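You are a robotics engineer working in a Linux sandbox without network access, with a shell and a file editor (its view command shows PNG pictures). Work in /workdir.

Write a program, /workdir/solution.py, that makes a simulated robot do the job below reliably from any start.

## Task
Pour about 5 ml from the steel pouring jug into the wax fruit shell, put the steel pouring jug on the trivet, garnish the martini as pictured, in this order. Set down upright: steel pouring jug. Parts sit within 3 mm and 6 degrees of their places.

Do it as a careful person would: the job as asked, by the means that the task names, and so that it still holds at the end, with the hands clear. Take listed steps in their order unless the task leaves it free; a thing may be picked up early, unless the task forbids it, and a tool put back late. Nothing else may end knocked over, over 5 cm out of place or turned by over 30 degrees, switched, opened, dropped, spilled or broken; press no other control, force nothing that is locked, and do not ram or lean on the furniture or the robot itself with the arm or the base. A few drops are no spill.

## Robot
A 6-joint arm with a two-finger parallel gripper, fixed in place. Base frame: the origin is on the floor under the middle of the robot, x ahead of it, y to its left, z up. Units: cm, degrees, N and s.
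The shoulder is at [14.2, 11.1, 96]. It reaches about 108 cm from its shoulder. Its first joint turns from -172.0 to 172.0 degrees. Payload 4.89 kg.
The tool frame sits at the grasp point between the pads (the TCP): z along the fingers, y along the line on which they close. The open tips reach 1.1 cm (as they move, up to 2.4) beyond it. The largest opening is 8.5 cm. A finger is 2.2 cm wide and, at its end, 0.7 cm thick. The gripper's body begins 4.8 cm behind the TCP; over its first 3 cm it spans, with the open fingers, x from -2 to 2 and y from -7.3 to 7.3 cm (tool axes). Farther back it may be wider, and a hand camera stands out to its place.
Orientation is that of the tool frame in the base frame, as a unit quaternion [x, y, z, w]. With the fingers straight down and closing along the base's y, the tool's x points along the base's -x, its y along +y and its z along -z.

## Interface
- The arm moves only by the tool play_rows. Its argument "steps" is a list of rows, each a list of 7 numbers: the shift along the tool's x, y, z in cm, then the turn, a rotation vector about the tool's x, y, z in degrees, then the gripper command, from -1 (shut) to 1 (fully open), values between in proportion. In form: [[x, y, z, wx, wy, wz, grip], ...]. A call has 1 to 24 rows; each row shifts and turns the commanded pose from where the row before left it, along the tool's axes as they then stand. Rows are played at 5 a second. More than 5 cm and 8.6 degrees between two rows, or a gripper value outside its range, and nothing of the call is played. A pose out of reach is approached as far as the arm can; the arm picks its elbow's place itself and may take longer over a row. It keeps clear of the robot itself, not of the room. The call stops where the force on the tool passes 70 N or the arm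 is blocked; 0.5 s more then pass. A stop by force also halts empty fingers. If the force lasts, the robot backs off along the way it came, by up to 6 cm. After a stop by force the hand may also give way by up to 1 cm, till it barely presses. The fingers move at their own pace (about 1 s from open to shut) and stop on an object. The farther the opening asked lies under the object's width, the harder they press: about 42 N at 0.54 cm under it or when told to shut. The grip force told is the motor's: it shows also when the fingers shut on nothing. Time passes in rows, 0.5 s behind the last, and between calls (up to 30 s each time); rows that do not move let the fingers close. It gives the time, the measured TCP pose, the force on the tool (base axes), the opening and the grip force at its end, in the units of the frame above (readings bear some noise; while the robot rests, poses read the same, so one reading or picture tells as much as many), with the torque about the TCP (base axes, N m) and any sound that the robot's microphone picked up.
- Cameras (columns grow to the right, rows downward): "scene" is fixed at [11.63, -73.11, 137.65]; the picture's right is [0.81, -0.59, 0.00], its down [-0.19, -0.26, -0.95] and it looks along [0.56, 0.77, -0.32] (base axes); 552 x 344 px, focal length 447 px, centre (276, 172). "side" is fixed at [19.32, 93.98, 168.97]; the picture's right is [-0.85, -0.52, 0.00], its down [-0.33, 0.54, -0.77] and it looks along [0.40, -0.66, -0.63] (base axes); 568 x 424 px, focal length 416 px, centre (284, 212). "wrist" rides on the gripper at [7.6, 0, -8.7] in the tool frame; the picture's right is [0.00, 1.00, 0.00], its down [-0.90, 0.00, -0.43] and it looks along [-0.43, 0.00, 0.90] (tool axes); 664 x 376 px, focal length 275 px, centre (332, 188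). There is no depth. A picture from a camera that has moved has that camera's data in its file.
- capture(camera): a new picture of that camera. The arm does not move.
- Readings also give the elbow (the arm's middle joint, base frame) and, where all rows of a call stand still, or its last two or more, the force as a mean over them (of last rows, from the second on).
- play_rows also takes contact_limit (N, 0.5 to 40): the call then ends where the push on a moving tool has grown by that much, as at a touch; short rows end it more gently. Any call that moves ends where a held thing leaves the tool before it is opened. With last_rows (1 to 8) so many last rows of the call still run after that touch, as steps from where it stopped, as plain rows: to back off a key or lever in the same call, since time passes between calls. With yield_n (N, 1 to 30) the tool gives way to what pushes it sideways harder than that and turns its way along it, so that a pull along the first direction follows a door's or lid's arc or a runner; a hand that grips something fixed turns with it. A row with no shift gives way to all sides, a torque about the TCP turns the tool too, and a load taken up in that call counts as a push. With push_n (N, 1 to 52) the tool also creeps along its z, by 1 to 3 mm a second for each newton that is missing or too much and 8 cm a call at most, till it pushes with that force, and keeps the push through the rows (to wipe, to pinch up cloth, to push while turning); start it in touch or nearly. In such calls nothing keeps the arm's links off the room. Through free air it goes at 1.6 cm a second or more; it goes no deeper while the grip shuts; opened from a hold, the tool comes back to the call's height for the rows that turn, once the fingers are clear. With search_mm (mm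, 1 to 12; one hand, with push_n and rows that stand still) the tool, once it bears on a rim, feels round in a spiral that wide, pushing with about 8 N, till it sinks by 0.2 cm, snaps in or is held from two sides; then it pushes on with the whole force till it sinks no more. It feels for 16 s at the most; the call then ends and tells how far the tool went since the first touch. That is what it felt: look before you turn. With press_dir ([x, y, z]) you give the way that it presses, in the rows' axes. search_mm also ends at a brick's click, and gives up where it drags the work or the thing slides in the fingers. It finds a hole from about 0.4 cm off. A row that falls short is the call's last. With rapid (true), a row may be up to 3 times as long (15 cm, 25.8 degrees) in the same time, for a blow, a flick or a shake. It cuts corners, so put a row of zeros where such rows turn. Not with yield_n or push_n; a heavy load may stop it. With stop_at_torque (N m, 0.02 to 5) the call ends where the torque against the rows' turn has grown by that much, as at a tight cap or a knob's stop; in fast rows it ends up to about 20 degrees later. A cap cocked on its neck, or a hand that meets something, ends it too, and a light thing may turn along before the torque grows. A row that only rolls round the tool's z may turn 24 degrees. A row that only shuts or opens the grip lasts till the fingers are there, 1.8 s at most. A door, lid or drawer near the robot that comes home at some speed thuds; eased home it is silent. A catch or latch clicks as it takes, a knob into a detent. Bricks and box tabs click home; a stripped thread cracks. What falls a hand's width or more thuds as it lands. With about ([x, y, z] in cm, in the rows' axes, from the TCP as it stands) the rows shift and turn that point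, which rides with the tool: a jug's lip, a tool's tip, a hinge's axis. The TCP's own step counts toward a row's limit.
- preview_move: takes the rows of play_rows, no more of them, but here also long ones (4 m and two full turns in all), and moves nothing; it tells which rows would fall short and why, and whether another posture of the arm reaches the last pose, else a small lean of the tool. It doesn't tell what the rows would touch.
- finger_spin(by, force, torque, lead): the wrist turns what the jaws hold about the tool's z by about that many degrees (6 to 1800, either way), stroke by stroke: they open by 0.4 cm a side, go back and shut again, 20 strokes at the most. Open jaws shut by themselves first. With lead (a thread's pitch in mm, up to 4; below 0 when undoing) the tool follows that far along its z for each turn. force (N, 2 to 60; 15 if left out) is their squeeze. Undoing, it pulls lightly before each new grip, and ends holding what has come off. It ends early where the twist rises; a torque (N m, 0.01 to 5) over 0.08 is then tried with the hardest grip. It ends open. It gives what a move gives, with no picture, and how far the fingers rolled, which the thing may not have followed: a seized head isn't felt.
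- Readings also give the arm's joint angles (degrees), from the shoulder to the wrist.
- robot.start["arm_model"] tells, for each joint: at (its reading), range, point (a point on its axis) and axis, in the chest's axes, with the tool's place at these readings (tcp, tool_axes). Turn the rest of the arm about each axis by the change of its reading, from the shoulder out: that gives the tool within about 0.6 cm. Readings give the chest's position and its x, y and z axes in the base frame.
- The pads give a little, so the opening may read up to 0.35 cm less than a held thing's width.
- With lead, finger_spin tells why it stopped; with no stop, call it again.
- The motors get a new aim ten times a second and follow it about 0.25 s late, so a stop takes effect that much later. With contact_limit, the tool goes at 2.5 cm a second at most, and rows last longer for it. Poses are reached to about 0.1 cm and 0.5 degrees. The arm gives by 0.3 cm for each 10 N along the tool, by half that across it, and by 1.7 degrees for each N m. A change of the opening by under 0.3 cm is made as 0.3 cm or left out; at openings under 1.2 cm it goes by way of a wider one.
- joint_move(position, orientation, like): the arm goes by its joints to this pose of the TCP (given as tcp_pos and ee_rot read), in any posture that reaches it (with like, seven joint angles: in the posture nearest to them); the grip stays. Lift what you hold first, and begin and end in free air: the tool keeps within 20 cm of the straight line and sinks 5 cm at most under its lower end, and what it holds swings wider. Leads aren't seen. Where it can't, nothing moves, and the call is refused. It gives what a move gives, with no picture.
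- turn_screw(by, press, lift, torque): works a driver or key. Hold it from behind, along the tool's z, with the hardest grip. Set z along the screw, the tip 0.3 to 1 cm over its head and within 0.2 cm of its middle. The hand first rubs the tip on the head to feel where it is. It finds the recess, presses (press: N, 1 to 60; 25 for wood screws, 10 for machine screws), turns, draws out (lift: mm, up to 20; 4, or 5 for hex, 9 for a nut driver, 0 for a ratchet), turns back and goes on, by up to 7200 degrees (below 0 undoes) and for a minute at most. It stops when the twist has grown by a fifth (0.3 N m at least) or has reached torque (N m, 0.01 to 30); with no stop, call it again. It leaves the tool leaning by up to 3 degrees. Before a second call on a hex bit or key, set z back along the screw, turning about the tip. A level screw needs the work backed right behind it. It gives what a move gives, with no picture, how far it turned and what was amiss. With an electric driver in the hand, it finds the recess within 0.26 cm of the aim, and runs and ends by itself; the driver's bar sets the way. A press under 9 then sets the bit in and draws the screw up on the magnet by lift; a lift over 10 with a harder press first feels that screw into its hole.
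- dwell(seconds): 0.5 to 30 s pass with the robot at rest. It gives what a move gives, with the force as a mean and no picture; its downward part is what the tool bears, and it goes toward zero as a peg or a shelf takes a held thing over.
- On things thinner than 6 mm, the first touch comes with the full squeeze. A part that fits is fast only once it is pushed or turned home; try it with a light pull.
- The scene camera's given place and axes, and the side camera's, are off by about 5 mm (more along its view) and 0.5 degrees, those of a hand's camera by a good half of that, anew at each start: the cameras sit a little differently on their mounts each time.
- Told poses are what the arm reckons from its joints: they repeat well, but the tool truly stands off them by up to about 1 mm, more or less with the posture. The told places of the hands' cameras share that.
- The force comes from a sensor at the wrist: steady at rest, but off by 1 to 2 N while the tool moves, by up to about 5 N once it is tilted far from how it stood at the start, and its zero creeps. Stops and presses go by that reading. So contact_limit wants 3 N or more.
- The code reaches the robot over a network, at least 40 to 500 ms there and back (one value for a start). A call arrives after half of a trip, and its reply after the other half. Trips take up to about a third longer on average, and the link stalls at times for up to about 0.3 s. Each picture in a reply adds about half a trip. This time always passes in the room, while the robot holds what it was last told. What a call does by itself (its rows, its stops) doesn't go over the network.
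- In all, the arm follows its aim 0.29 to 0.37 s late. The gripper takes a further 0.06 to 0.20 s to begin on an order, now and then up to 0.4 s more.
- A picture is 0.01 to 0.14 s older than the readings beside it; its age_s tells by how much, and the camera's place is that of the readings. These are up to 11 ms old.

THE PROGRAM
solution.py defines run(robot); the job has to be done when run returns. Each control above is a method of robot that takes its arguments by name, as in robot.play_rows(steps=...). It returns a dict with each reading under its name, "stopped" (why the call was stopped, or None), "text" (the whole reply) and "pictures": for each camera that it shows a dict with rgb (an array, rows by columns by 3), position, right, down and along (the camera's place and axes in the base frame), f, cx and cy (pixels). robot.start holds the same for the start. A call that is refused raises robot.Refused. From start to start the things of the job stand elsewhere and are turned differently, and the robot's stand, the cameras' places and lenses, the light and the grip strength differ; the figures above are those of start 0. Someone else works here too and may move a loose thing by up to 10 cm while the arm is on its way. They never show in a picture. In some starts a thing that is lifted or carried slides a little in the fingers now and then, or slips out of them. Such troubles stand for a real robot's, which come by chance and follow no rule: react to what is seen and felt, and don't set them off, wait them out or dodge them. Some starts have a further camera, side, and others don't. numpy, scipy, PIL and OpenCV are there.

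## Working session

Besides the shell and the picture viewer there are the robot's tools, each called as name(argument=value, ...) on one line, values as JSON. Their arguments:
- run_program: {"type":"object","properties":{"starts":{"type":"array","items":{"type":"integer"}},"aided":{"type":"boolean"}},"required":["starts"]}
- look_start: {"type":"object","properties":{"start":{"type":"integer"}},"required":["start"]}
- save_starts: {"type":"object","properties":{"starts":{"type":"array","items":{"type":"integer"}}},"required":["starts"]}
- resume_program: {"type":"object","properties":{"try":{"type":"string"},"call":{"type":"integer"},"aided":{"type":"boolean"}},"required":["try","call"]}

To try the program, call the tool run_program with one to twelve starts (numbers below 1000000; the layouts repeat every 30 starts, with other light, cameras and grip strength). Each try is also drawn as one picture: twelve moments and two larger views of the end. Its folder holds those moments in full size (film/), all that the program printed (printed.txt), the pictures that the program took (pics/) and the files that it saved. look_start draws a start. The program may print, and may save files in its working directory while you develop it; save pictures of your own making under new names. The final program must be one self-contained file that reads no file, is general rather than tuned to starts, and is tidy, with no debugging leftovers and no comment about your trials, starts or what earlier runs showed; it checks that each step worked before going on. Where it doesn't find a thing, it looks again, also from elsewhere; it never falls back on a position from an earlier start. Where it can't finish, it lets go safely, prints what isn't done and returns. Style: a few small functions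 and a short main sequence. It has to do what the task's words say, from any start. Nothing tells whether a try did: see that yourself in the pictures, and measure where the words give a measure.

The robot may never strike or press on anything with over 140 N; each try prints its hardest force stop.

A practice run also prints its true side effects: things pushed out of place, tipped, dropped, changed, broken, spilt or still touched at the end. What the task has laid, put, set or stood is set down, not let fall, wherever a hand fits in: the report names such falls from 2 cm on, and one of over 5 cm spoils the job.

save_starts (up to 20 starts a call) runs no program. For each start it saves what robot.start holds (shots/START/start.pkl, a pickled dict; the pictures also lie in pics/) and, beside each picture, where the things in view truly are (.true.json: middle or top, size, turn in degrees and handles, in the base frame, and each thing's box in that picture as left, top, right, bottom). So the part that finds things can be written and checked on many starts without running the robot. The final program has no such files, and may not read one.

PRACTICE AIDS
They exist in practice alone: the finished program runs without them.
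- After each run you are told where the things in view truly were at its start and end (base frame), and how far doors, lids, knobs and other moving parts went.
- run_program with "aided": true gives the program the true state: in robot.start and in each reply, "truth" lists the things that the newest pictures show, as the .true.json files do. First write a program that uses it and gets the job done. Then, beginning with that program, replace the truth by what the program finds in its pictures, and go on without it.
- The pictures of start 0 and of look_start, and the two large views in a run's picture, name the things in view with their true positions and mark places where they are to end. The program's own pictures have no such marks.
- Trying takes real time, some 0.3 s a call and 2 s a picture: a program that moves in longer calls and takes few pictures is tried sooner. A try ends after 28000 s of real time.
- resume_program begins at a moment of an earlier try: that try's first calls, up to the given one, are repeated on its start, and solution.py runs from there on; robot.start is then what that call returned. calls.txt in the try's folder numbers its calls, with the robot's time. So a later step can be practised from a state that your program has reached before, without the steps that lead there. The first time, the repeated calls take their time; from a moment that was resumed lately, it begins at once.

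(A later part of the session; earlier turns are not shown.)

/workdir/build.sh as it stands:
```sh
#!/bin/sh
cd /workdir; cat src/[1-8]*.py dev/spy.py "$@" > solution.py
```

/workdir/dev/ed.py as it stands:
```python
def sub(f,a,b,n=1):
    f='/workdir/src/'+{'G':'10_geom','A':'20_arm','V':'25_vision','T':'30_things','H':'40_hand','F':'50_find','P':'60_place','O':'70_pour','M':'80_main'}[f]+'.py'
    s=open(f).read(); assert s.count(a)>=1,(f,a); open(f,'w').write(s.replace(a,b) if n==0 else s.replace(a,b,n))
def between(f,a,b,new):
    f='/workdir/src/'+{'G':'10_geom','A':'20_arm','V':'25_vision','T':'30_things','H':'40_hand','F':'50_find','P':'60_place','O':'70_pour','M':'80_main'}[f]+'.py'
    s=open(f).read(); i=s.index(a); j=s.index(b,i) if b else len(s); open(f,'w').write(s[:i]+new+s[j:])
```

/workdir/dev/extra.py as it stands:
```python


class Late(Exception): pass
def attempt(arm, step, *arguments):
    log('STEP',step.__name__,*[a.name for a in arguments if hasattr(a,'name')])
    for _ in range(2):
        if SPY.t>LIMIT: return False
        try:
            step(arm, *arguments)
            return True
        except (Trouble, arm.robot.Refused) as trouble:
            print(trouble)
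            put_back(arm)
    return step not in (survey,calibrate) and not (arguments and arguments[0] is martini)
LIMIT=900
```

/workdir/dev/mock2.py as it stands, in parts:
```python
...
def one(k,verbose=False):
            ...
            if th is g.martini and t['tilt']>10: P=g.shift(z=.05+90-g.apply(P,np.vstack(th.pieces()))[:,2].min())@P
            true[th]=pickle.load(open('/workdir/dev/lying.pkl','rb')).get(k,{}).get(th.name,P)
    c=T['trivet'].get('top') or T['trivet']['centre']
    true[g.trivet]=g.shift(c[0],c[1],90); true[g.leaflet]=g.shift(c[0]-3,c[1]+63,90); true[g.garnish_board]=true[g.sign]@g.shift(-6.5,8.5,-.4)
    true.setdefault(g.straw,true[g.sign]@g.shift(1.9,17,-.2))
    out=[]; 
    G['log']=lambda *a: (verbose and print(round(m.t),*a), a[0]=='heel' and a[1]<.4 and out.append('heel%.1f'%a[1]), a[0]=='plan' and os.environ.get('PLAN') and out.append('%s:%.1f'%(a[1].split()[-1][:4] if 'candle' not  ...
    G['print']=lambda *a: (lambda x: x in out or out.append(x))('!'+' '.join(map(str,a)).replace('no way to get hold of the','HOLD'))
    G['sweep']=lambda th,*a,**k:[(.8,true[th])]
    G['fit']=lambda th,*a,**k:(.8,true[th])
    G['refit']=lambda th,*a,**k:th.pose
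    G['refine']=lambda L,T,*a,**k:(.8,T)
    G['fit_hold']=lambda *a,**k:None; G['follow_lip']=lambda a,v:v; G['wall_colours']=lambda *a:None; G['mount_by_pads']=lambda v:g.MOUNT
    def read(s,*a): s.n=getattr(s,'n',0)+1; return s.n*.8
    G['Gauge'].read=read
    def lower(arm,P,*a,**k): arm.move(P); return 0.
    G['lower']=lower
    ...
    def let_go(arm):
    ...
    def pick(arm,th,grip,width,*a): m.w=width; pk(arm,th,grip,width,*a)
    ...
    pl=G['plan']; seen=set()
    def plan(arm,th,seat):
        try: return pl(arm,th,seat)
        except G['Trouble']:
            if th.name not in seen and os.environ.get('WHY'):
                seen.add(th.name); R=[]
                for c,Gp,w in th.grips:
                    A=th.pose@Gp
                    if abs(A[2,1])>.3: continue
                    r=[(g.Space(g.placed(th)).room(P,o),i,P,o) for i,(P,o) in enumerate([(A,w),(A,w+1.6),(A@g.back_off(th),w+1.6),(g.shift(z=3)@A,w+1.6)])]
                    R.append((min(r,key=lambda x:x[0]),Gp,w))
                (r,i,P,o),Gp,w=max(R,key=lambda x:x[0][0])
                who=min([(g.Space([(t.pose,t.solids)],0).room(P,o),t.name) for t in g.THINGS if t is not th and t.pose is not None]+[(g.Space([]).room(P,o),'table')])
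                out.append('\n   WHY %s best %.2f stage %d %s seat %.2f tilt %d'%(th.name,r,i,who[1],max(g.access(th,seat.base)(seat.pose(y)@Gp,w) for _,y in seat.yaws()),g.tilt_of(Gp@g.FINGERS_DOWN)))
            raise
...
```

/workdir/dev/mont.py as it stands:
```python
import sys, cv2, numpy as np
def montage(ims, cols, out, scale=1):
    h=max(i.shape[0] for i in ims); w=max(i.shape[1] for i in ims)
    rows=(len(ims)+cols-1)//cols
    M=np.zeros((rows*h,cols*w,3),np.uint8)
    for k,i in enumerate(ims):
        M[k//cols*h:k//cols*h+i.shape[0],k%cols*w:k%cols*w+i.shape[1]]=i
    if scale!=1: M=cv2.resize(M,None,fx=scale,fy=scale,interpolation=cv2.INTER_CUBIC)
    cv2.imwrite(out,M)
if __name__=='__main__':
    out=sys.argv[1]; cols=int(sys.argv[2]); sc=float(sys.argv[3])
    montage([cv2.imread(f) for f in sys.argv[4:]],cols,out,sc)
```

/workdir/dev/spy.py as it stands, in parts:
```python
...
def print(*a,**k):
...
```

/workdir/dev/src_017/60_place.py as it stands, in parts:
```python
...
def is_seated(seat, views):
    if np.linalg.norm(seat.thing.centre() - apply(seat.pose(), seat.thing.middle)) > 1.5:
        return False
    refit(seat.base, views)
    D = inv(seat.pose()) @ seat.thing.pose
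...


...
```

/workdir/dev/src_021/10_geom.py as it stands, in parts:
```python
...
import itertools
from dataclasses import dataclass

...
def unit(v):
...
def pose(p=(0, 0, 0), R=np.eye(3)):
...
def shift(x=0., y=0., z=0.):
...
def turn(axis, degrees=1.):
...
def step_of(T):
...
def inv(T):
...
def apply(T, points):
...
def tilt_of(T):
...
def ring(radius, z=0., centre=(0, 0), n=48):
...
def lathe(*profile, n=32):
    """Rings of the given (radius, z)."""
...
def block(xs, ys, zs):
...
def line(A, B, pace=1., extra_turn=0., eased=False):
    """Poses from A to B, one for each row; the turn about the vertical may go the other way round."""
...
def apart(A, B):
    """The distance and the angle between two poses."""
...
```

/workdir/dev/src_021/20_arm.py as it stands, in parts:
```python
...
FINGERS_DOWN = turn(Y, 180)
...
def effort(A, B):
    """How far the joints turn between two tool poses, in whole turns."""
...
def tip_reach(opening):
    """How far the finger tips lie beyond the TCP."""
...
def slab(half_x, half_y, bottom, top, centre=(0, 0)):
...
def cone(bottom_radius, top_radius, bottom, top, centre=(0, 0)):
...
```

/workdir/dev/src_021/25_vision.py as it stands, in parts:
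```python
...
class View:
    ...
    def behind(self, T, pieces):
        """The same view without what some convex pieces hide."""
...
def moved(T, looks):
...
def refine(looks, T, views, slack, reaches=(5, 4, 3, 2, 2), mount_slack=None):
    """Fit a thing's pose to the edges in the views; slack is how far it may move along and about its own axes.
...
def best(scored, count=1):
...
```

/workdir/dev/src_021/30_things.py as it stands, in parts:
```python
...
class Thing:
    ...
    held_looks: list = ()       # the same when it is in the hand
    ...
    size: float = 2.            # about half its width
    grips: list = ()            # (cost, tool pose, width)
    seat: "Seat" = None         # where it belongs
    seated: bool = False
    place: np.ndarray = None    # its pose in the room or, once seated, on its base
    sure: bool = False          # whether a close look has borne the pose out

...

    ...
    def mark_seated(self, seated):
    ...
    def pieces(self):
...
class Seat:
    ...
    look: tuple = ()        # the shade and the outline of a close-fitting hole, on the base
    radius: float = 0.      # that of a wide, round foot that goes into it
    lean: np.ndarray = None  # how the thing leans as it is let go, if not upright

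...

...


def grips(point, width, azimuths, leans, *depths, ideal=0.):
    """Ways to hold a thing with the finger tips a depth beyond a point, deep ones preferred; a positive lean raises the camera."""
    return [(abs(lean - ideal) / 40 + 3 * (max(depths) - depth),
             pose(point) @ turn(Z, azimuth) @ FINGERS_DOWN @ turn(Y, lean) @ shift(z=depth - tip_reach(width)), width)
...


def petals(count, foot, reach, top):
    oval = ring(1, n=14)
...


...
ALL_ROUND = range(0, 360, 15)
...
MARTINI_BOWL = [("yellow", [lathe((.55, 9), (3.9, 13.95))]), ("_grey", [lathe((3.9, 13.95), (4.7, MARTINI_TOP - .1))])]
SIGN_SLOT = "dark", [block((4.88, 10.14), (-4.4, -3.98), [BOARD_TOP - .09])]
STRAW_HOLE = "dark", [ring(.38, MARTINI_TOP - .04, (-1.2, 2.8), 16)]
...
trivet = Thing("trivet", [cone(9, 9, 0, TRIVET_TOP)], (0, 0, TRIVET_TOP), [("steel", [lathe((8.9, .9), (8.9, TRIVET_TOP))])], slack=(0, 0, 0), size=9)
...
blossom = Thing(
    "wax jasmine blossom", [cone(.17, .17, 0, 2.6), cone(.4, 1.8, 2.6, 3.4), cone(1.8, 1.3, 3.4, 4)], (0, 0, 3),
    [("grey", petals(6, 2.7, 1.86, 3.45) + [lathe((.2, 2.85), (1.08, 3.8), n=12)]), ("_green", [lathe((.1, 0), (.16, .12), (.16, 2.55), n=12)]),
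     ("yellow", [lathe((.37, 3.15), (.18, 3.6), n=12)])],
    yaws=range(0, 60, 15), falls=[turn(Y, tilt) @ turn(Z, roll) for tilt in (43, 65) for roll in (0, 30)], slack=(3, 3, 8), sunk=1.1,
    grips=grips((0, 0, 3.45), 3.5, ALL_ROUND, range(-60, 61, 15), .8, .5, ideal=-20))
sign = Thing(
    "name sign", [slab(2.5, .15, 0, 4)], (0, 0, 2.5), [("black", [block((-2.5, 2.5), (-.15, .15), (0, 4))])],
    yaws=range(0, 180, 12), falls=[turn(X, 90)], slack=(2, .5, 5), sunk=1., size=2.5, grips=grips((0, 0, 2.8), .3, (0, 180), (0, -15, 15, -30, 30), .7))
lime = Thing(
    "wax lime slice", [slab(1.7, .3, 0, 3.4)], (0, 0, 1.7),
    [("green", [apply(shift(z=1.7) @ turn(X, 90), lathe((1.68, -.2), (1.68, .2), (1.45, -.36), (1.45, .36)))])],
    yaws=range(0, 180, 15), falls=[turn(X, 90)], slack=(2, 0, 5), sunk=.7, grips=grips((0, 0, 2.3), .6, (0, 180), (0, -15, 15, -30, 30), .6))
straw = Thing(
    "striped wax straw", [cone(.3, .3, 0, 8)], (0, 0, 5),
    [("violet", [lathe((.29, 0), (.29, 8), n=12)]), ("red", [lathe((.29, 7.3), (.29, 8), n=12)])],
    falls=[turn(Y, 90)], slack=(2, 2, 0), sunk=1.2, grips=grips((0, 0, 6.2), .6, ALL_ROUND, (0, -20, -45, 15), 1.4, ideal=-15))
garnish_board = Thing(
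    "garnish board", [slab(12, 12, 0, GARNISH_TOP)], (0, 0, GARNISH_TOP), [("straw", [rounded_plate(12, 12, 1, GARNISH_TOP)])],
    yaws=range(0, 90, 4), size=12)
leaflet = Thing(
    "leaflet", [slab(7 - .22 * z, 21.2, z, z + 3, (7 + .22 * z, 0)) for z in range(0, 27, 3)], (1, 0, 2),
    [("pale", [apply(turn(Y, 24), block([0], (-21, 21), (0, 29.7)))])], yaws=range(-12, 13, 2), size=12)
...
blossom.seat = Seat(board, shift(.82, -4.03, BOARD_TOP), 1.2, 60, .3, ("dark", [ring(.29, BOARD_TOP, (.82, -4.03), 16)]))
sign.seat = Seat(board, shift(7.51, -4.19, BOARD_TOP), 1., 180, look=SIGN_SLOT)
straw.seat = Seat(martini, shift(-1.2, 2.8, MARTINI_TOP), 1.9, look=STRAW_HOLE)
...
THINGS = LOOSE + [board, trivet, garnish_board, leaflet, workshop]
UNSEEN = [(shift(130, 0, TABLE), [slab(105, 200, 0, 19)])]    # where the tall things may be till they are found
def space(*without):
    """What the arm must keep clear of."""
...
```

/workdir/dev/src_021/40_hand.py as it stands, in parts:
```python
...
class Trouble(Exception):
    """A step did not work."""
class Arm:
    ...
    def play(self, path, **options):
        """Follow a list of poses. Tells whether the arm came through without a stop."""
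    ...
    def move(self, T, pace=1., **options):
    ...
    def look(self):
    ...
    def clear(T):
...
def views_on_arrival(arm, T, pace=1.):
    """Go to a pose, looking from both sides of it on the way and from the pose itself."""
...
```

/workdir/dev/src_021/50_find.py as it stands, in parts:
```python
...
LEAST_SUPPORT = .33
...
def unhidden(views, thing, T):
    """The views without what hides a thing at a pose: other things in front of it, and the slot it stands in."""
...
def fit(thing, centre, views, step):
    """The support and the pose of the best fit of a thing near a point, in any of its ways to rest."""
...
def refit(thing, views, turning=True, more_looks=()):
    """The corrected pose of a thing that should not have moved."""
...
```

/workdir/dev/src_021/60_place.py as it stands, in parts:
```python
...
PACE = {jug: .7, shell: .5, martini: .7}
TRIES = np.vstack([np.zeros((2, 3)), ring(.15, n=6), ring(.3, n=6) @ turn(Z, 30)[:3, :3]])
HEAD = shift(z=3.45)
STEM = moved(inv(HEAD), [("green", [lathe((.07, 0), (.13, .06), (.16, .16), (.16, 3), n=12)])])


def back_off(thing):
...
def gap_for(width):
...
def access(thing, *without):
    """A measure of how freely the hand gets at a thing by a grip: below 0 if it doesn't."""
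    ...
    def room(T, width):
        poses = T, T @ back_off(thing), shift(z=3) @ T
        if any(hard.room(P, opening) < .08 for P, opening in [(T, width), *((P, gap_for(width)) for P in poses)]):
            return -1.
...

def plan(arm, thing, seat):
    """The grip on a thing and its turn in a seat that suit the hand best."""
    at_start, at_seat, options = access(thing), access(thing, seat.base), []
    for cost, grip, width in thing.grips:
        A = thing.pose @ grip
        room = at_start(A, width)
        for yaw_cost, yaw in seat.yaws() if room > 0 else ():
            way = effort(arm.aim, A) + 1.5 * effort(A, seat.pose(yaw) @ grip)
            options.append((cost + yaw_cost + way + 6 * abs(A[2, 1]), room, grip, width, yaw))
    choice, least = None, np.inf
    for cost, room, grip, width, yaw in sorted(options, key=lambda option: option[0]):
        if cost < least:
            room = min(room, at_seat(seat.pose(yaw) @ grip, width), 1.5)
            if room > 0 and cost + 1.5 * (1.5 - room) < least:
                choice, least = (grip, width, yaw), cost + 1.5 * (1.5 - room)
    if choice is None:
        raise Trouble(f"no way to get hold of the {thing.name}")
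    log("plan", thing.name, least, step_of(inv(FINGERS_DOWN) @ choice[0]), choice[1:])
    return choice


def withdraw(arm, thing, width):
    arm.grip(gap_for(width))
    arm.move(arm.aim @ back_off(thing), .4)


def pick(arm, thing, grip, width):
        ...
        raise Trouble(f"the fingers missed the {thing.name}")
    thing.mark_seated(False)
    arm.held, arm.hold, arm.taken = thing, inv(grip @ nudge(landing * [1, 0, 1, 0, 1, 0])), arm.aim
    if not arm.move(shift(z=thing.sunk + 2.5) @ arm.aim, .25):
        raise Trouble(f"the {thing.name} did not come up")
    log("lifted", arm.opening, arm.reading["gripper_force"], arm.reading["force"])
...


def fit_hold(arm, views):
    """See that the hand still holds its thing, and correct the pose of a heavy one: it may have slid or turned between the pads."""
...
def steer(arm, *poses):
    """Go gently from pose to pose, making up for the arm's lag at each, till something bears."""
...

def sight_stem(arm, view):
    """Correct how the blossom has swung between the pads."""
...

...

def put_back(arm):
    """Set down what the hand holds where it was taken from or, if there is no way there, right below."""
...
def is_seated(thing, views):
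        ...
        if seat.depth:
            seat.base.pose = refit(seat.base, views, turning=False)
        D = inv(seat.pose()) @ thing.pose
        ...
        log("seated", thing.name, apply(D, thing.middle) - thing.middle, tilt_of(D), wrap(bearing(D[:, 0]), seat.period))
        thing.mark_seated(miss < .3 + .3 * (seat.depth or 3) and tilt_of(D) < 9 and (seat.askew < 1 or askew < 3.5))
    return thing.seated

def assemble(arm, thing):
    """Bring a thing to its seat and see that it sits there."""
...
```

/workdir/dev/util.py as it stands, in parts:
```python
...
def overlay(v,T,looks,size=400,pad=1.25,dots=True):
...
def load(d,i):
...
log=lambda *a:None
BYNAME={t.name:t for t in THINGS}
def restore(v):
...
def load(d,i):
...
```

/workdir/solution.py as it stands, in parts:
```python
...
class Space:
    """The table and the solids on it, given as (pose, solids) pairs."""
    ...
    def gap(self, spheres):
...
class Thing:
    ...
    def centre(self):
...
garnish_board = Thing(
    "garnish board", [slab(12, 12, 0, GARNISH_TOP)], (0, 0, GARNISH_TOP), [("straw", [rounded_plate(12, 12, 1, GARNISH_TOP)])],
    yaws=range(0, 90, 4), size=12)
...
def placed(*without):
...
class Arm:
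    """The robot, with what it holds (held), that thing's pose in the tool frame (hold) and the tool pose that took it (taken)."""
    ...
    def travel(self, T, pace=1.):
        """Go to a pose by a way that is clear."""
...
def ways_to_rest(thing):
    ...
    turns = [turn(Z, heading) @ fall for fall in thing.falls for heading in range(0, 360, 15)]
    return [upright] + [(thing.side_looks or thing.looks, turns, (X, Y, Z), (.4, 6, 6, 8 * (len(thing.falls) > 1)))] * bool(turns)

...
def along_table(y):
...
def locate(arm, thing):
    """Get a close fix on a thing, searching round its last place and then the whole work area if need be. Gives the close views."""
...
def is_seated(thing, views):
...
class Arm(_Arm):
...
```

```bash
cd /workdir && echo "G,A,V,T,H,F,P,O,M='GAVTHFPOM'" >> dev/ed.py && cat > /tmp/e.py <<'EOF'
exec(open('dev/ed.py').read())
sub(P,'''TRIES = np.vstack([np.zeros((2, 3)), ring(.15, n=6), ring(.3, n=6) @ turn(Z, 30)[:3, :3]])
HEAD = shift(z=3.45)
STEM = moved(inv(HEAD), [("green", [lathe((.07, 0), (.13, .06), (.16, .16), (.16, 3), n=12)])])
''','''TRIES_ACROSS = np.outer((0, 0, 1, -1, 2, -2, 3, -3), .11 * Y)
TRIES_ROUND = np.vstack([np.zeros((2, 3)), ring(.15, n=6), ring(.3, n=6) @ turn(Z, 30)[:3, :3]])
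STEM = [("green", [lathe((.07, 0), (.13, .06), (.16, .16), (.16, 3), n=12)])]
''')
between(P,'def sight_stem(','def put_back(','''def sight_foot(arm, view):
    """Correct how a light thing has swung between the pads."""
    T, pivot = view.tool @ arm.hold, shift(z=apply(inv(arm.hold), (tip_reach(arm.opening) - .6) * Z)[2])
    looks, view, give = (STEM, view.behind(T, blossom.pieces()[1:]), .02) if arm.held is blossom else (arm.held.looks, view, .1)
    support, seen = refine(moved(inv(pivot), looks), T @ pivot, [view], [give, give, .03, 5, 5, 0], (12, 8, 5, 3, 2, 2))
    log("stem", support, step_of(inv(T @ pivot) @ seen))
    if support > LEAST_SUPPORT:
        arm.hold = inv(view.tool) @ seen @ inv(pivot)


def sound(arm, seat, yaw, across):
    """Touch down beside a seat. That tells how high the held thing is, and a picture then shows it level with the hole."""
    T = seat.pose(yaw, seat.depth) @ inv(arm.hold)
    T = pose(across * np.copysign(.8, across @ (T @ arm.hold - T @ arm.mount)[:3, 3])) @ T
    arm.move(shift(z=1) @ T, .25, contact_limit=6)
    height = lower(arm, T)
    arm.hold = inv(arm.tool) @ shift(z=-height) @ arm.tool @ arm.hold
    before, support = seat.base.pose, 0.
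    view = arm.look()
    if arm.held.sunk:
        if arm.held is blossom or tilt_of(arm.held.pose) > 15:
            sight_foot(arm, view)
        support, seat.base.pose = refine([seat.look], seat.base.pose, list(unhidden([view], seat.base, seat.base.pose)), [.1, .1, .03, 0, 0, 0], (4, 3, 2, 2))
    log("sounded", arm.held.name, height, support, (seat.base.pose - before)[:3, 3])
    arm.move(shift(z=.8) @ arm.aim, .25)


def heel_in(arm, seat, T, along):
    """Dip one end of a long or wide foot into its hole, push it to the wall there and right it. Gives the pose to lower it to, if it went in."""
    mouth, tilt, dip = shift(z=seat.depth) @ T, min(12, 32 / seat.radius), .6 * seat.depth

    def heeled(way, angle, ahead, height):
        edge = pose((mouth @ arm.hold)[:3, 3] + seat.radius * way)
        return pose(ahead * way + height * Z) @ edge @ turn(np.cross(Z, way), angle) @ inv(edge) @ mouth

    def room_for(way):
        P = heeled(way, tilt, -.5, -dip)
        return min(space(arm.held).room(P, arm.opening), space(arm.held, seat.base).room(P, arm.opening, arm.load()))
    way = max((along, -along), key=lambda way: min(room_for(way), 1) + .1 * way @ T[:3, 2])
    log("heel", room_for(way), way @ T[:3, 2])
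    steer(arm, heeled(way, tilt, -.5, .6), heeled(way, tilt, -.5, .3))
    note("hover", arm, heeled(way, tilt, -.5, .3), way, along)
    arm.play(line(arm.aim, heeled(way, tilt, -.5, -dip), .02), contact_limit=7, **GIVE)
    note("dip", arm, heeled(way, tilt, -.5, -dip), way, along)
    if arm.tool[2, 3] < heeled(way, tilt, 0, -.2)[2, 3]:
        arm.play(line(arm.aim, heeled(way, tilt, .4, -dip), .025), contact_limit=3)
        ahead = way @ (arm.tool - heeled(way, tilt, 0, -dip))[:3, 3]
        note("push", arm, heeled(way, tilt, 0, -dip), way, along)
        arm.move(heeled(way, 0, ahead + .05, -dip), .15, contact_limit=9)
        note("right", arm, heeled(way, 0, ahead, -dip), way, along)
        if apart(arm.tool, T)[1] < 2:
            arm.aim = arm.tool
            return shift(z=(T - arm.tool)[2, 3]) @ arm.tool


def enter(arm, seat, yaw, offset):
    """Lower the held thing into its seat, a little along and across from where that seems to be. Tells whether it went in."""
    across = unit((seat.pose(yaw) if seat.period == 180 else arm.aim)[:3, 1] * (1, 1, 0))
    along = np.cross(across, Z)
    if seat.look:
        sound(arm, seat, yaw, across)
    T = pose(offset @ [along, across, Z]) @ seat.pose(yaw) @ inv(arm.hold)
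    if not arm.grips() or space(arm.held).room(T, arm.opening) < -.15:
        raise Trouble(f"the {arm.held.name} has slipped in the fingers")
    if seat.radius:
        T = heel_in(arm, seat, T, along)
    else:
        steer(arm, *(shift(z=seat.depth + above) @ T for above in ((.6, .3) if seat.look else (1.2, .8))))
    left = 9. if T is None else lower(arm, T, min(.012 + .008 * seat.depth, .025), 8 if seat.look else 4)
    log("lowered", arm.held.name, offset[:2], "left", left, (arm.tool - (arm.tool if T is None else T))[:2, 3], arm.reading["force"])
    return left < (.25 if seat.look else 1.2)


def line_up(arm, seat, yaw):
    """Bring the held thing over its seat, and look at both."""
    def tool(height):
        return seat.pose(yaw, height) @ inv(arm.hold)
    for _ in range(3):
        views = views_on_arrival(arm, tool(seat.depth + 2.5), PACE.get(arm.held, 1.))
        fit_hold(arm, views)
        if apart(arm.aim, tool(seat.depth + 2.5))[1] < 8 or space(arm.held).room(tool(0), arm.opening) < -.15:
            break
    if seat.depth:
        seat.base.pose = refit(seat.base, views, arm.held is not martini, [seat.look] * (arm.held is martini))


def insert(arm, seat, yaw):
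    """Carry the held thing to a seat and leave it there, trying round the place if it lands on the rim."""
    for offset in TRIES_ACROSS if seat.radius or seat.period == 180 else TRIES_ROUND:
        line_up(arm, seat, yaw)
        if enter(arm, seat, yaw, offset):
            return let_go(arm)
        arm.move(shift(z=seat.depth + 1) @ arm.aim, .25)
    raise Trouble(f"the {arm.held.name} does not go in")


''')
sub(P,'refit(seat.base, views, turning=False)','refit(seat.base, views)')
sub(P,'miss < .3 + .3 * (seat.depth or 3) and tilt_of(D) < 9','miss < (.5 if seat.depth else 1.2) and tilt_of(D) < 8')
sub(T,'''1., 180, look=SIGN_SLOT)''','''1., 180, look=SIGN_SLOT, radius=2.5)''')
sub(T,'''radius: float = 0.      # that of a wide, round foot that goes into it''','''radius: float = 0.      # half the length of a long or wide foot that goes into it''')
# things that have fallen flat
sub(T,'''    grips: list = ()            # (cost, tool pose, width)
''','''    grips: list = ()            # (cost, tool pose, width)
    margin: float = .08         # how clear of other things the fingers must stay
''')
sub(T,'''def grips(point, width, azimuths, leans, *depths, ideal=0.):''','''def grips(point, width, azimuths, leans, *depths, ideal=0., cost=0.):''')
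sub(T,'''[(abs(lean - ideal) / 40 +''','''[(cost + abs(lean - ideal) / 40 +''')
between(T,'sign = Thing(','garnish_board = Thing(','''sign = Thing(
    "name sign", [slab(2.5, .15, 0, 4)], (0, 0, 2.5), [SIGN_PLATE],
    [SIGN_PLATE, ("light", [block((-2.1, 2.1), [.15], (2.93, 3.43))]), ("yellow", [block((-1.85, 1.85), [.15], (1.6, 2.33))])],
    yaws=range(0, 180, 12), falls=[turn(X, 90)], slack=(2, 2, 5), sunk=1., size=2.5, margin=-.03,
    grips=grips((0, 0, 2.8), .3, (0, 180), (0, -15, 15, -30, 30), .7) + grips((0, 0, 2), 5., (90, 270), (-45, 45), *np.linspace(-.9, -.5, 7), cost=3))
lime = Thing(
    "wax lime slice", [slab(1.7, .3, 0, 3.4)], (0, 0, 1.7),
    [("green", [apply(shift(z=1.7) @ turn(X, 90), lathe((1.68, -.2), (1.68, .2), (1.45, -.36), (1.45, .36)))])],
    yaws=range(0, 180, 15), falls=[turn(X, 90)], slack=(2, 0, 5), sunk=.7, margin=0.,
    grips=grips((0, 0, 2.3), .6, (0, 180), (0, -15, 15, -30, 30), .6) + grips((0, 0, 1.15), 3.4, (90, 270), (-45, 45), *np.linspace(-.7, -.38, 5), cost=3))
straw = Thing(
    "striped wax straw", [cone(.3, .3, 0, 8)], (0, 0, 5),
    [("violet", [lathe((.29, 0), (.29, 8), n=12)]), ("red", [lathe((.29, 7.3), (.29, 8), n=12)])],
    falls=[turn(Y, 90)], slack=(2, 2, 0), sunk=1.2, margin=0.,
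    grips=grips((0, 0, 6.2), .6, ALL_ROUND, (0, -20, -45, 15), 1.4, ideal=-15) + grips((0, 0, 4.5), .6, (0, 180), (-60, -45, 45, 60), *np.linspace(-.66, -.1, 8), cost=3))
''')
sub(T,'''SIGN_SLOT = ''','''SIGN_PLATE = "black", [block((-2.5, 2.5), (-.15, .15), (0, 4))]
SIGN_SLOT = ''')
sub(P,'hard.room(P, opening) < .08','hard.room(P, opening) < thing.margin')
between(P,'def plan(','def withdraw(','''def plan(arm, thing, seat):
    """The grip on a thing and its turn in a seat that suit the hand best. A fallen slice may be stood on any part of its rim."""
    at_start, at_seat, options = access(thing), access(thing, seat.base), []
    rolls = ALL_ROUND if thing is lime and tilt_of(thing.pose) > 15 else [0]
    for roll, (cost, grip, width) in itertools.product(rolls, thing.grips):
        T = thing.pose @ pose(thing.middle) @ turn(Y, roll) @ inv(pose(thing.middle))
        A = T @ grip
        room = at_start(A, width)
        for yaw_cost, yaw in seat.yaws() if room > 0 else ():
            way = effort(arm.aim, A) + 1.5 * effort(A, seat.pose(yaw) @ grip)
            options.append((cost + yaw_cost + way + 6 * abs(A[2, 1]), room, T, grip, width, yaw))
    choice, least = None, np.inf
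    for cost, room, T, grip, width, yaw in sorted(options, key=lambda option: option[0]):
        if cost < least:
            room = min(room, at_seat(seat.pose(yaw) @ grip, width), 1.5)
            if room > 0 and cost + 1.5 * (1.5 - room) < least:
                thing.pose, choice, least = T, (grip, width, yaw), cost + 1.5 * (1.5 - room)
    if choice is None:
        raise Trouble(f"no way to get hold of the {thing.name}")
    log("plan", thing.name, least, step_of(inv(FINGERS_DOWN) @ choice[0]), choice[1:])
    return choice


''')
EOF
python /tmp/e.py && cat >> dev/spy.py <<'EOF'
GIVE={}
F0=np.zeros(3)
def note(name,arm,T,way,along):
    global F0
    R=np.array([way,np.cross(Z,along),Z]); f=np.array(arm.reading['force'])
    if name=='hover': F0=f
    log('note',name,R@(arm.tool-T)[:3,3],'%.1f'%apart(arm.tool,T)[1],(R@(f-F0)).round(1),'S' if arm.reading['stopped'] else '-')
EOF
sed -i "s/^    G\['sweep'\]=/    G['note']=lambda *a:None; G['GIVE']={}\n    G['sweep']=/" dev/mock2.py
cat > dev/i9.py <<'EOF'
exec(open('dev/util.py').read())
ims=[]
for d,name,ids in [('021_start24','name sign',(143,144,145)),('021_start24','name sign',(152,153,154)),('021_start24','wax lime slice',(191,192,193))]:
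    V=[load(d,i) for i in ids]; restore(V[-1]); th=BYNAME[name]; t=V[-1].truth[name]
    s,T=fit(th,np.array(t['centre']),V,.36); print(t,s,apply(T,[0,0,2]),tilt_of(T),T[:3,2])
    for v in V: ims.append(overlay(v,T,th.side_looks or th.looks,330,2))
montage(ims,3,'dev/m.png')
EOF
python dev/i9.py
```

```text
{'name': 'name sign', 'centre': [47.3, 29.6, 91.8], 'size': [5.0, 0.3, 4.0], 'yaw': -72.0, 'tilt': 90, 'foot_top_z': [91.4, 92.2]} 0.5451213452381285 [47.341 29.747 91.996] 89.65509289040055 [-0.956 -0.293  0.006]
{'name': 'name sign', 'centre': [47.3, 29.6, 91.8], 'size': [5.0, 0.3, 4.0], 'yaw': -72.0, 'tilt': 90, 'foot_top_z': [91.4, 92.2]} 0.45038973323600673 [47.272 29.734 91.715] 90.35003589913194 [-0.949 -0.314 -0.006]
{'name': 'wax lime slice', 'centre': [44.5, 50.2, 93.1], 'size': [0.6, 3.4, 3.4], 'yaw': -87.0, 'tilt': 0, 'foot_top_z': [91.4, 94.8]} 0.43752821462769664 [44.569 50.204 92.7  ] 0.909392289288322 [ 0.002 -0.016  1.   ]
```

View /workdir/dev/m.png

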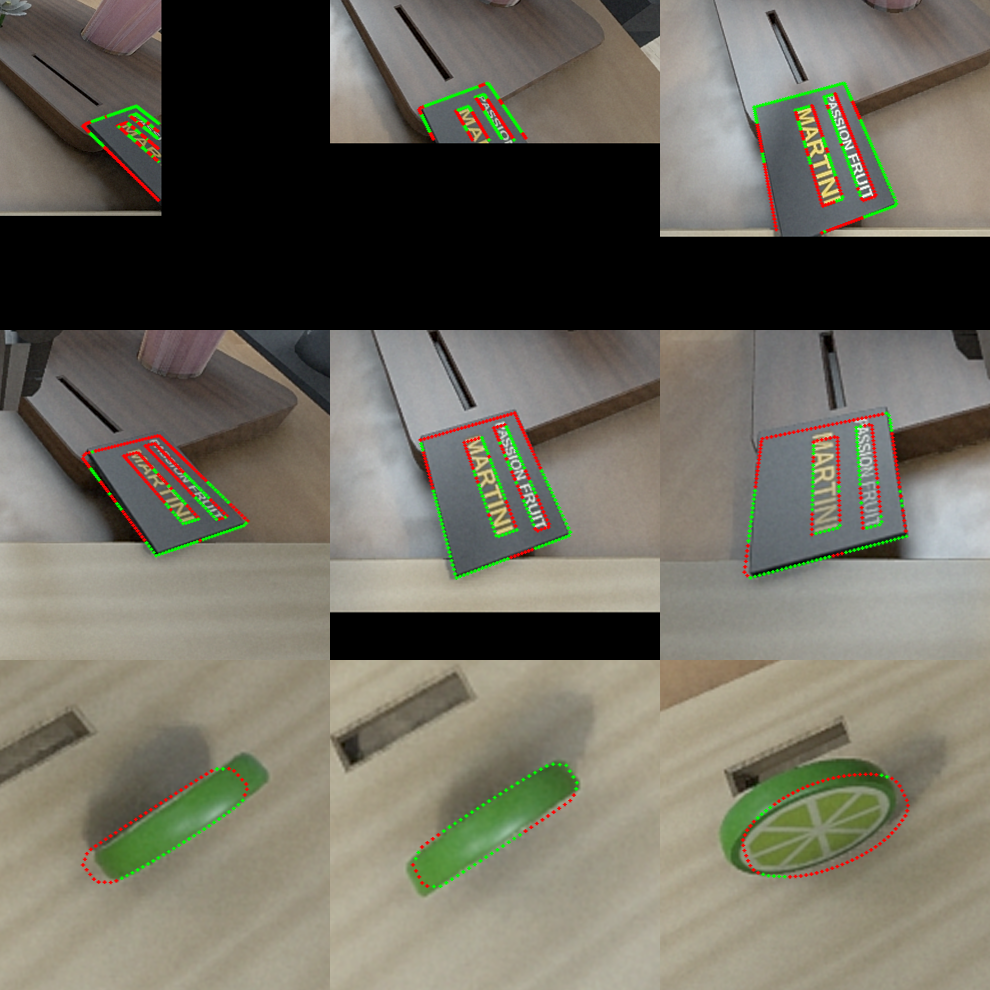

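```bash
cd /workdir && python - <<'EOF'
exec(open('dev/ed.py').read())
sub(F,"8 * (len(thing.falls) > 1)","8 * (thing not in (martini, shot, straw))")
EOF
cat > dev/exp1.py <<'EOF'


def trials(arm, thing, offsets):
    global GIVE
    locate(arm, thing); grip, width, yaw = plan(arm, thing, thing.seat); pick(arm, thing, grip, width)
    for k, y in enumerate(offsets):
        line_up(arm, thing.seat, yaw)
        GIVE = dict(yield_n=2) if k % 2 else {}
        log('TRIAL', thing.name, k, y)
        try:
            enter(arm, thing.seat, yaw, y * Y)
        except arm.robot.Refused as e:
            log('REFUSED', str(e))
        GIVE = {}
        arm.move(shift(z=thing.seat.depth + 1) @ arm.aim, .25)
    if thing is martini:
        insert(arm, thing.seat, yaw); is_seated(thing, locate(arm, thing))
    else:
        drop(arm, thing)


def drop(arm, thing):
    if not arm.held:
        locate(arm, thing); grip, width, yaw = plan(arm, thing, thing.seat); pick(arm, thing, grip, width)
    dice = np.random.default_rng(int(abs(arm.tool[0, 3]) * 1000))
    for _ in range(200):
        p = np.r_[garnish_board.centre()[:2] + dice.uniform(-9, 9, 2), 95] if dice.random() < .5 else along_table(dice.uniform(12, 42)) + [dice.uniform(-6, 4), 0, 4]
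        T = pose(p) @ turn(Z, dice.uniform(-60, 60)) @ pose(R=(arm.tool @ arm.hold)[:3, :3]) @ turn(X, dice.choice((-35, 35))) @ inv(arm.hold)
        if space(thing).room(T, 3, arm.load()) > 1 and Space(placed(thing, board, garnish_board), 0).gap(np.r_[p, 0][None]) > 4:
            break
    arm.travel(T); arm.grip(3); log('DROP', thing.name, p); put_back(arm)


def run(robot):
    arm = Arm(robot)
    for step in [(survey,), (calibrate,), (trials, martini, (0, 0, .1, .1)), (trials, sign, (0, 0, .1, .1, -.1, -.1)), (assemble, sign),
                 (drop, straw), (assemble, straw), (drop, lime), (assemble, lime)]:
        if not attempt(arm, *step): break
    attempt(arm, clear_away)
LIMIT=850
EOF
WHY=1 OMP_NUM_THREADS=1 timeout 500 python dev/mock2.py 6 11 16 28; ./build.sh dev/extra.py dev/exp1.py; python -c "import ast;ast.parse(open('solution.py').read())"
```

```text
start 6 t 527 pics 170 cpu 14 !Done.
start 11 t 527 pics 170 cpu 18 !Done.
start 16 t 493 pics 158 cpu 13 !Done.
start 28 t 502 pics 156 cpu 12 !Done.
```

```bash
cd /workdir && cat > dev/k1.py <<'EOF'
exec(open('dev/util.py').read())
UNSEEN.clear(); rng=np.random.default_rng(0)
class A: aim=shift(45,20,115)@FINGERS_DOWN
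for d,i in (('021_start24',190),('021_start10',170),('021_start3',195)):
    v=load(d,i)
    for th in sign,lime,straw:
        out=[]; t0=time.time()
        for k in range(10):
            restore(v)
            if th is straw: lime.pose=lime.pose if lime.pose[2,3]<100 else None
            p=np.r_[garnish_board.centre()[:2]+rng.uniform(-8,8,2),91.4] if k%2 else along_table(rng.uniform(12,36))+[rng.uniform(-6,4),0,0]
            T=pose(p)@turn(Z,rng.uniform(0,360))@th.falls[0]@inv(pose(th.middle)); th.pose=shift(z={sign:.15,lime:.3,straw:.3}[th])@T
            try:
                g,w,y=plan(A,th,th.seat); P=th.pose@g; tip=tip_reach(w)
                low=apply(P,block((-.79,.79),[0],[tip]))[:,2].min()-p[2]
                out.append('%.0f/%.2f'%(180-tilt_of(P),low))
            except Trouble: out.append('--')
        print(d,th.name,out,'%.1fs'%((time.time()-t0)/10))
EOF
OMP_NUM_THREADS=1 python dev/k1.py
```

```text
021_start24 name sign ['--', '--', '--', '--', '--', '--', '--', '--', '--', '--'] 0.1s
021_start24 wax lime slice ['--', '--', '--', '--', '--', '--', '--', '--', '--', '--'] 0.9s
021_start24 striped wax straw ['30/0.06', '--', '30/0.06', '30/0.06', '30/0.06', '30/0.06', '30/0.06', '30/0.06', '30/0.06', '--'] 0.3s
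021_start10 name sign ['--', '--', '--', '--', '--', '--', '--', '--', '--', '--'] 0.0s
021_start10 wax lime slice ['--', '--', '--', '--', '--', '--', '--', '--', '--', '--'] 0.3s
021_start10 striped wax straw ['30/0.06', '--', '--', '30/0.06', '30/0.06', '30/0.06', '--', '--', '30/0.06', '30/0.06'] 0.3s
021_start3 name sign ['--', '--', '45/0.04', '--', '45/0.04', '45/0.04', '--', '--', '45/0.04', '45/0.04'] 0.1s
021_start3 wax lime slice ['--', '--', '--', '--', '--', '--', '--', '--', '--', '--'] 0.6s
021_start3 striped wax straw ['30/0.06', '30/0.06', '30/0.06', '--', '--', '--', '30/0.06', '--', '30/0.06', '--'] 0.1s
```

```bash
cd /workdir && cat > dev/k2.py <<'EOF'
exec(open('dev/util.py').read())
UNSEEN.clear(); rng=np.random.default_rng(0)
def who(th,P,o): return '%.2f %s'%min([(Space([(t.pose,t.solids)],0).room(P,o),t.name[:9]) for t in THINGS if t is not th and t.pose is not None]+[(Space([]).room(P,o),'table')])
for d,i in (('021_start24',190),('021_start10',170),('021_start3',195)):
    v=load(d,i); restore(v)
    for th in sign,lime:
        G=[g for g in th.grips if g[0]>=3]; G=G[len(G)//8::len(G)//4]
        for _,g,w in G:
            P=th.seat.pose()@g
            print(d,th.name,'seat',[who(th,*a) for a in ((P,w),(P,gap_for(w)),(P@back_off(th),gap_for(w)))], 'tilt %.0f'%tilt_of(P))
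        p=along_table(25); th.pose=shift(z={sign:.15,lime:.3}[th])@pose(p)@turn(Z,90)@th.falls[0]@inv(pose(th.middle))
        for _,g,w in G:
            P=th.pose@g
            print('      start',[who(th,*a) for a in ((P,w),(P,gap_for(w)),(P@back_off(th),gap_for(w)))], 'tilt %.0f'%tilt_of(P))
        restore(v)
EOF
OMP_NUM_THREADS=1 python dev/k2.py
```

```text
021_start24 name sign seat ['-9.00 garnish b', '-9.00 garnish b', '-9.00 garnish b'] tilt 135
021_start24 name sign seat ['-9.00 garnish b', '-9.00 garnish b', '0.10 wax cream'] tilt 135
021_start24 name sign seat ['-1.80 shot glas', '-1.80 shot glas', '0.10 wax cream'] tilt 135
021_start24 name sign seat ['0.56 wax jasmi', '0.32 wax jasmi', '-0.14 leaflet'] tilt 135
      start ['-9.00 garnish b', '-9.00 garnish b', '-9.00 garnish b'] tilt 45
      start ['0.02 table', '-0.37 wax fruit', '1.13 wax fruit'] tilt 135
      start ['0.02 table', '-0.37 wax fruit', '1.13 wax fruit'] tilt 135
      start ['-9.00 garnish b', '-9.00 garnish b', '-9.00 garnish b'] tilt 45
021_start24 wax lime slice seat ['-0.29 martini c', '-0.19 martini c', '1.34 striped w'] tilt 135
021_start24 wax lime slice seat ['-0.29 martini c', '-0.19 martini c', '3.15 martini c'] tilt 135
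021_start24 wax lime slice seat ['-0.29 martini c', '-0.19 martini c', '3.15 martini c'] tilt 135
021_start24 wax lime slice seat ['-0.29 martini c', '-0.19 martini c', '1.34 striped w'] tilt 135
      start ['-25.20 table', '-9.00 garnish b', '-9.00 garnish b'] tilt 45
      start ['0.06 table', '0.16 table', '1.44 wax fruit'] tilt 135
      start ['0.06 table', '0.16 table', '1.44 wax fruit'] tilt 135
      start ['-25.20 table', '-9.00 garnish b', '-9.00 garnish b'] tilt 45
021_start10 name sign seat ['-9.00 garnish b', '-9.00 garnish b', '-9.00 garnish b'] tilt 135
021_start10 name sign seat ['-1.83 shot glas', '-1.83 shot glas', '0.08 wax cream'] tilt 135
021_start10 name sign seat ['-9.00 garnish b', '-9.00 garnish b', '-9.00 garnish b'] tilt 135
021_start10 name sign seat ['-9.00 garnish b', '-9.00 garnish b', '-9.00 garnish b'] tilt 135
      start ['-9.00 garnish b', '-9.00 garnish b', '-9.00 garnish b'] tilt 45
      start ['-9.00 garnish b', '-9.00 garnish b', '-9.00 garnish b'] tilt 135
      start ['0.02 table', '0.20 table', '3.02 table'] tilt 135
      start ['-25.30 table', '-25.30 table', '-28.13 table'] tilt 45
021_start10 wax lime slice seat ['-0.29 martini c', '-0.19 martini c', '1.44 striped w'] tilt 135
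021_start10 wax lime slice seat ['-0.29 martini c', '-0.19 martini c', '3.15 martini c'] tilt 135
021_start10 wax lime slice seat ['-0.29 martini c', '-0.19 martini c', '3.15 martini c'] tilt 135
021_start10 wax lime slice seat ['-0.29 martini c', '-0.19 martini c', '1.44 striped w'] tilt 135
      start ['-9.00 garnish b', '-9.00 garnish b', '-9.00 garnish b'] tilt 45
      start ['-9.00 garnish b', '-9.00 garnish b', '-9.00 garnish b'] tilt 135
      start ['0.06 table', '0.16 table', '2.99 table'] tilt 135
      start ['-25.20 table', '-25.20 table', '-28.02 table'] tilt 45
021_start3 name sign seat ['0.62 wax jasmi', '0.37 wax jasmi', '2.27 wax jasmi'] tilt 135
021_start3 name sign seat ['-1.71 shot glas', '-1.71 shot glas', '0.07 wax cream'] tilt 135
021_start3 name sign seat ['-1.71 shot glas', '-1.71 shot glas', '0.07 wax cream'] tilt 135
021_start3 name sign seat ['0.62 wax jasmi', '0.37 wax jasmi', '2.27 wax jasmi'] tilt 135
      start ['-9.00 garnish b', '-9.00 garnish b', '-9.00 garnish b'] tilt 45
      start ['-9.00 garnish b', '-9.00 garnish b', '-9.00 garnish b'] tilt 135
      start ['0.02 table', '0.20 table', '3.02 table'] tilt 135
      start ['-9.00 garnish b', '-9.00 garnish b', '-9.00 garnish b'] tilt 45
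021_start3 wax lime slice seat ['-0.29 martini c', '-0.19 martini c', '1.46 striped w'] tilt 135
021_start3 wax lime slice seat ['-9.00 garnish b', '-9.00 garnish b', '-9.00 garnish b'] tilt 135
021_start3 wax lime slice seat ['-9.00 garnish b', '-9.00 garnish b', '-9.00 garnish b'] tilt 135
021_start3 wax lime slice seat ['-0.29 martini c', '-0.19 martini c', '1.46 striped w'] tilt 135
      start ['-9.00 garnish b', '-9.00 garnish b', '-9.00 garnish b'] tilt 45
      start ['-9.00 garnish b', '-9.00 garnish b', '-9.00 garnish b'] tilt 135
      start ['0.06 table', '0.16 table', '2.99 table'] tilt 135
      start ['-9.00 garnish b', '-9.00 garnish b', '-9.00 garnish b'] tilt 45
```

```bash
cd /workdir && cat > /tmp/e.py <<'EOF'
exec(open('dev/ed.py').read())
sub(T,'''ideal=0., cost=0.):''','''ideal=0.):''')
sub(T,'''[(cost + abs(lean - ideal) / 40 +''','''[(abs(lean - ideal) / 40 +''')
sub(T,'''def petals(''','''def flat_grips(height, width, azimuth, thickness):
    """Ways to pinch up a thing that lies flat, with one corner of the pads at a height up its side."""
    return [(3 + 5 * short, shift(z=height) @ turn(Z, azimuth + half_turn) @ shift(side * (short - thickness / 2)) @
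             FINGERS_DOWN @ turn(Y, side * lean) @ shift(-.79 * side, 0, -tip_reach(width)), width)
            for half_turn in (0, 180) for side in (1, -1) for lean in (45, 60) for short in (-.03, .04, .11, .18, .25)]


def petals(''')
sub(T,'''grips((0, 0, 2), 5., (90, 270), (-45, 45), *np.linspace(-.9, -.5, 7), cost=3)''','flat_grips(3.1, 5., 90, .3)')
sub(T,'''grips((0, 0, 1.15), 3.4, (90, 270), (-45, 45), *np.linspace(-.7, -.38, 5), cost=3)''','flat_grips(2.15, 3.4, 90, .6)')
sub(T,'''grips((0, 0, 4.5), .6, (0, 180), (-60, -45, 45, 60), *np.linspace(-.66, -.1, 8), cost=3)''','flat_grips(5.5, .6, 0, .6)')
sub(T,'''    sure: bool = False ''','''    home: np.ndarray = None     # its pose in the slot it was first taken from
    sure: bool = False ''')
sub(G,'from dataclasses import dataclass','from dataclasses import dataclass, replace')
between(P,'def plan(','def withdraw(','''def plan(arm, thing, seat):
    """The grip on a thing and its turn in a seat that suit the hand best, or None. A fallen slice may be stood on any part of its rim."""
    at_start, at_seat, options = access(thing), access(thing, seat.base), []
    rolls = ALL_ROUND if thing is lime and tilt_of(thing.pose) > 15 else [0]
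    for roll, (cost, grip, width) in itertools.product(rolls, thing.grips):
        T = thing.pose @ pose(thing.middle) @ turn(Y, roll) @ inv(pose(thing.middle))
        A = T @ grip
        room = at_start(A, width)
        for yaw_cost, yaw in seat.yaws() if room > 0 else ():
            way = effort(arm.aim, A) + 1.5 * effort(A, seat.pose(yaw) @ grip)
            options.append((cost + yaw_cost + way + 6 * abs(A[2, 1]), room, T, grip, width, yaw))
    choice, least = None, np.inf
    for cost, room, T, grip, width, yaw in sorted(options, key=lambda option: option[0]):
        if cost < least:
            room = min(room, at_seat(seat.pose(yaw) @ grip, width), 1.5)
            if room > 0 and cost + 1.5 * (1.5 - room) < least:
                thing.pose, choice, least = T, (grip, width, yaw), cost + 1.5 * (1.5 - room)
    if choice: log("plan", thing.name, least, step_of(inv(FINGERS_DOWN) @ choice[0]), choice[1:])
    return choice


''')
sub(P,'''    thing.mark_seated(False)
    arm.held, arm.hold''','''    thing.mark_seated(False)
    if thing.home is None and thing.sunk and tilt_of(thing.pose) < 15:
        thing.home = thing.pose
    arm.held, arm.hold''')
between(P,'def assemble(',None,'''def transfer(arm, thing, *seats):
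    """Take a thing to the first of some seats that it can be brought to in one grip."""
    for seat in seats:
        if choice := plan(arm, thing, seat):
            grip, width, yaw = choice
            pick(arm, thing, grip, width)
            return insert(arm, seat, yaw)
    raise Trouble(f"no way to get hold of the {thing.name}")


def home_seats(thing):
    """The slot that a fallen thing came from, where it can be stood to take it anew."""
    if thing.home is not None and tilt_of(thing.pose) > 15:
        seat = thing.seat
        slot = Thing("slot", [], seat.mouth[:3, 3], [seat.look], place=thing.home @ shift(z=thing.sunk) @ inv(seat.mouth))
        yield replace(seat, base=slot, depth=thing.sunk)


def assemble(arm, thing):
    """Bring a thing to its seat and see that it sits there."""
    if not thing.seat.base.sure:
        locate(arm, thing.seat.base)
    for tries_left in range(3, -1, -1):
        if is_seated(thing, locate(arm, thing)):
            return
        if tries_left:
            transfer(arm, thing, thing.seat, *home_seats(thing))
    raise Trouble(f"the {thing.name} does not sit right")


def stand_up(arm, thing):
    """Stand a fallen thing on the freest part of the table, where it is easy to take again. The squat swirl rights itself there."""
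    if tilt_of(thing.pose) > 15 and locate(arm, thing) and tilt_of(thing.pose) > 15:
        others = Space(placed(thing), 0)
        places = [(others.gap(np.r_[apply(trivet.pose, place + 3 * Z), 0][None]), place) for place in block((-27, -22), range(0, 40, 4), [0])]
        lean = pose(Z * 1.6 * np.sin(np.radians(tilt_of(thing.pose))), thing.pose[:3, :3]) if thing is swirl else None
        transfer(arm, thing, *(Seat(trivet, pose(place), 0, lean=lean) for _, place in best(places, 3)))
''')
EOF
python /tmp/e.py && cat > dev/k1.py <<'EOF'
exec(open('dev/util.py').read())
UNSEEN.clear(); rng=np.random.default_rng(0)
class A: aim=shift(45,20,115)@FINGERS_DOWN
for d,i in (('021_start24',190),('021_start10',170),('021_start3',195),('021_start4',170),('021_start22',165)):
    v=load(d,i); v0=load(d,70)
    for th in sign,lime,straw:
        out=[]; t0=time.time()
        for k in range(10):
            restore(v); th.home=v0.r['poses'][th.name]
            if th is straw: lime.pose=v0.r['poses'][lime.name]
            if th is sign: lime.pose=v0.r['poses'][lime.name]; straw.pose=v0.r['poses'][straw.name]
            p=np.r_[garnish_board.centre()[:2]+rng.uniform(-8,8,2),91.4] if k%2 else along_table(rng.uniform(12,36))+[rng.uniform(-6,4),0,0]
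            T=pose(p)@turn(Z,rng.uniform(0,360))@th.falls[0]@inv(pose(th.middle)); th.pose=shift(z={sign:.15,lime:.3,straw:.3}[th])@T
            for n,seat in enumerate([th.seat,*home_seats(th)]):
                c=plan(A,th,seat)
                if c:
                    g,w,y=c; P=th.pose@g; tip=tip_reach(w); low=apply(P,block((-.79,.79),[0],[tip]))[:,2].min()-p[2]
                    out.append('%s%.0f/%.2f'%('dh'[n],180-tilt_of(P),low)); break
            else: out.append('--' if max(access(th)(th.pose@g,w) for _,g,w in th.grips)>0 else 'xx')
        print(d,th.name[-5:],' '.join(out),'%.1fs'%((time.time()-t0)/10))
EOF
OMP_NUM_THREADS=1 python dev/k1.py
```

```text
021_start24  sign h45/0.04 h30/0.04 xx -- xx h30/0.04 h45/0.04 h30/0.04 h45/0.04 h45/0.04 0.1s
021_start24 slice h45/0.11 h45/0.11 h45/0.11 h45/0.11 h45/0.11 h45/0.11 h45/0.11 h45/0.11 h45/0.11 h45/0.11 2.0s
021_start24 straw d30/0.04 xx d30/0.04 d30/0.04 d30/0.04 d30/0.04 d30/0.04 d30/0.04 d30/0.04 xx 0.2s
021_start10  sign h45/0.04 xx h45/0.04 xx -- xx h45/0.04 xx h45/0.04 xx 0.1s
021_start10 slice -- -- xx -- xx -- xx -- -- xx 1.4s
021_start10 straw d30/0.04 xx xx d30/0.04 d30/0.04 d30/0.04 xx xx d30/0.04 d30/0.04 0.2s
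021_start3  sign xx xx d45/0.04 xx d45/0.04 d30/0.04 xx xx d45/0.04 d45/0.04 0.1s
021_start3 slice h45/0.11 h45/0.11 h45/0.11 h45/0.11 h45/0.11 h45/0.11 h45/0.11 h45/0.11 h45/0.11 h45/0.11 1.6s
021_start3 straw d30/0.04 d30/0.04 d30/0.04 xx xx xx d30/0.04 xx d30/0.04 xx 0.1s
021_start4  sign xx d30/0.04 xx d30/0.04 xx d30/0.04 d45/0.04 d45/0.04 d45/0.04 d30/0.04 0.1s
021_start4 slice xx -- -- -- xx -- -- -- -- -- 1.9s
021_start4 straw xx d30/0.04 xx xx d45/0.11 d45/0.11 d30/0.04 xx d30/0.04 d30/0.04 0.2s
021_start22  sign xx d30/0.04 d45/0.04 xx d30/0.04 xx d45/0.04 d45/0.04 xx d30/0.04 0.1s
021_start22 slice h45/0.25 h45/0.25 h45/0.25 h45/0.25 h45/0.25 h45/0.25 h45/0.25 h45/0.25 h45/0.25 h45/0.25 1.5s
021_start22 straw d30/0.04 d30/0.04 d30/0.04 d45/0.11 d30/0.04 d30/0.04 d30/0.04 xx d30/0.04 xx 0.1s
```

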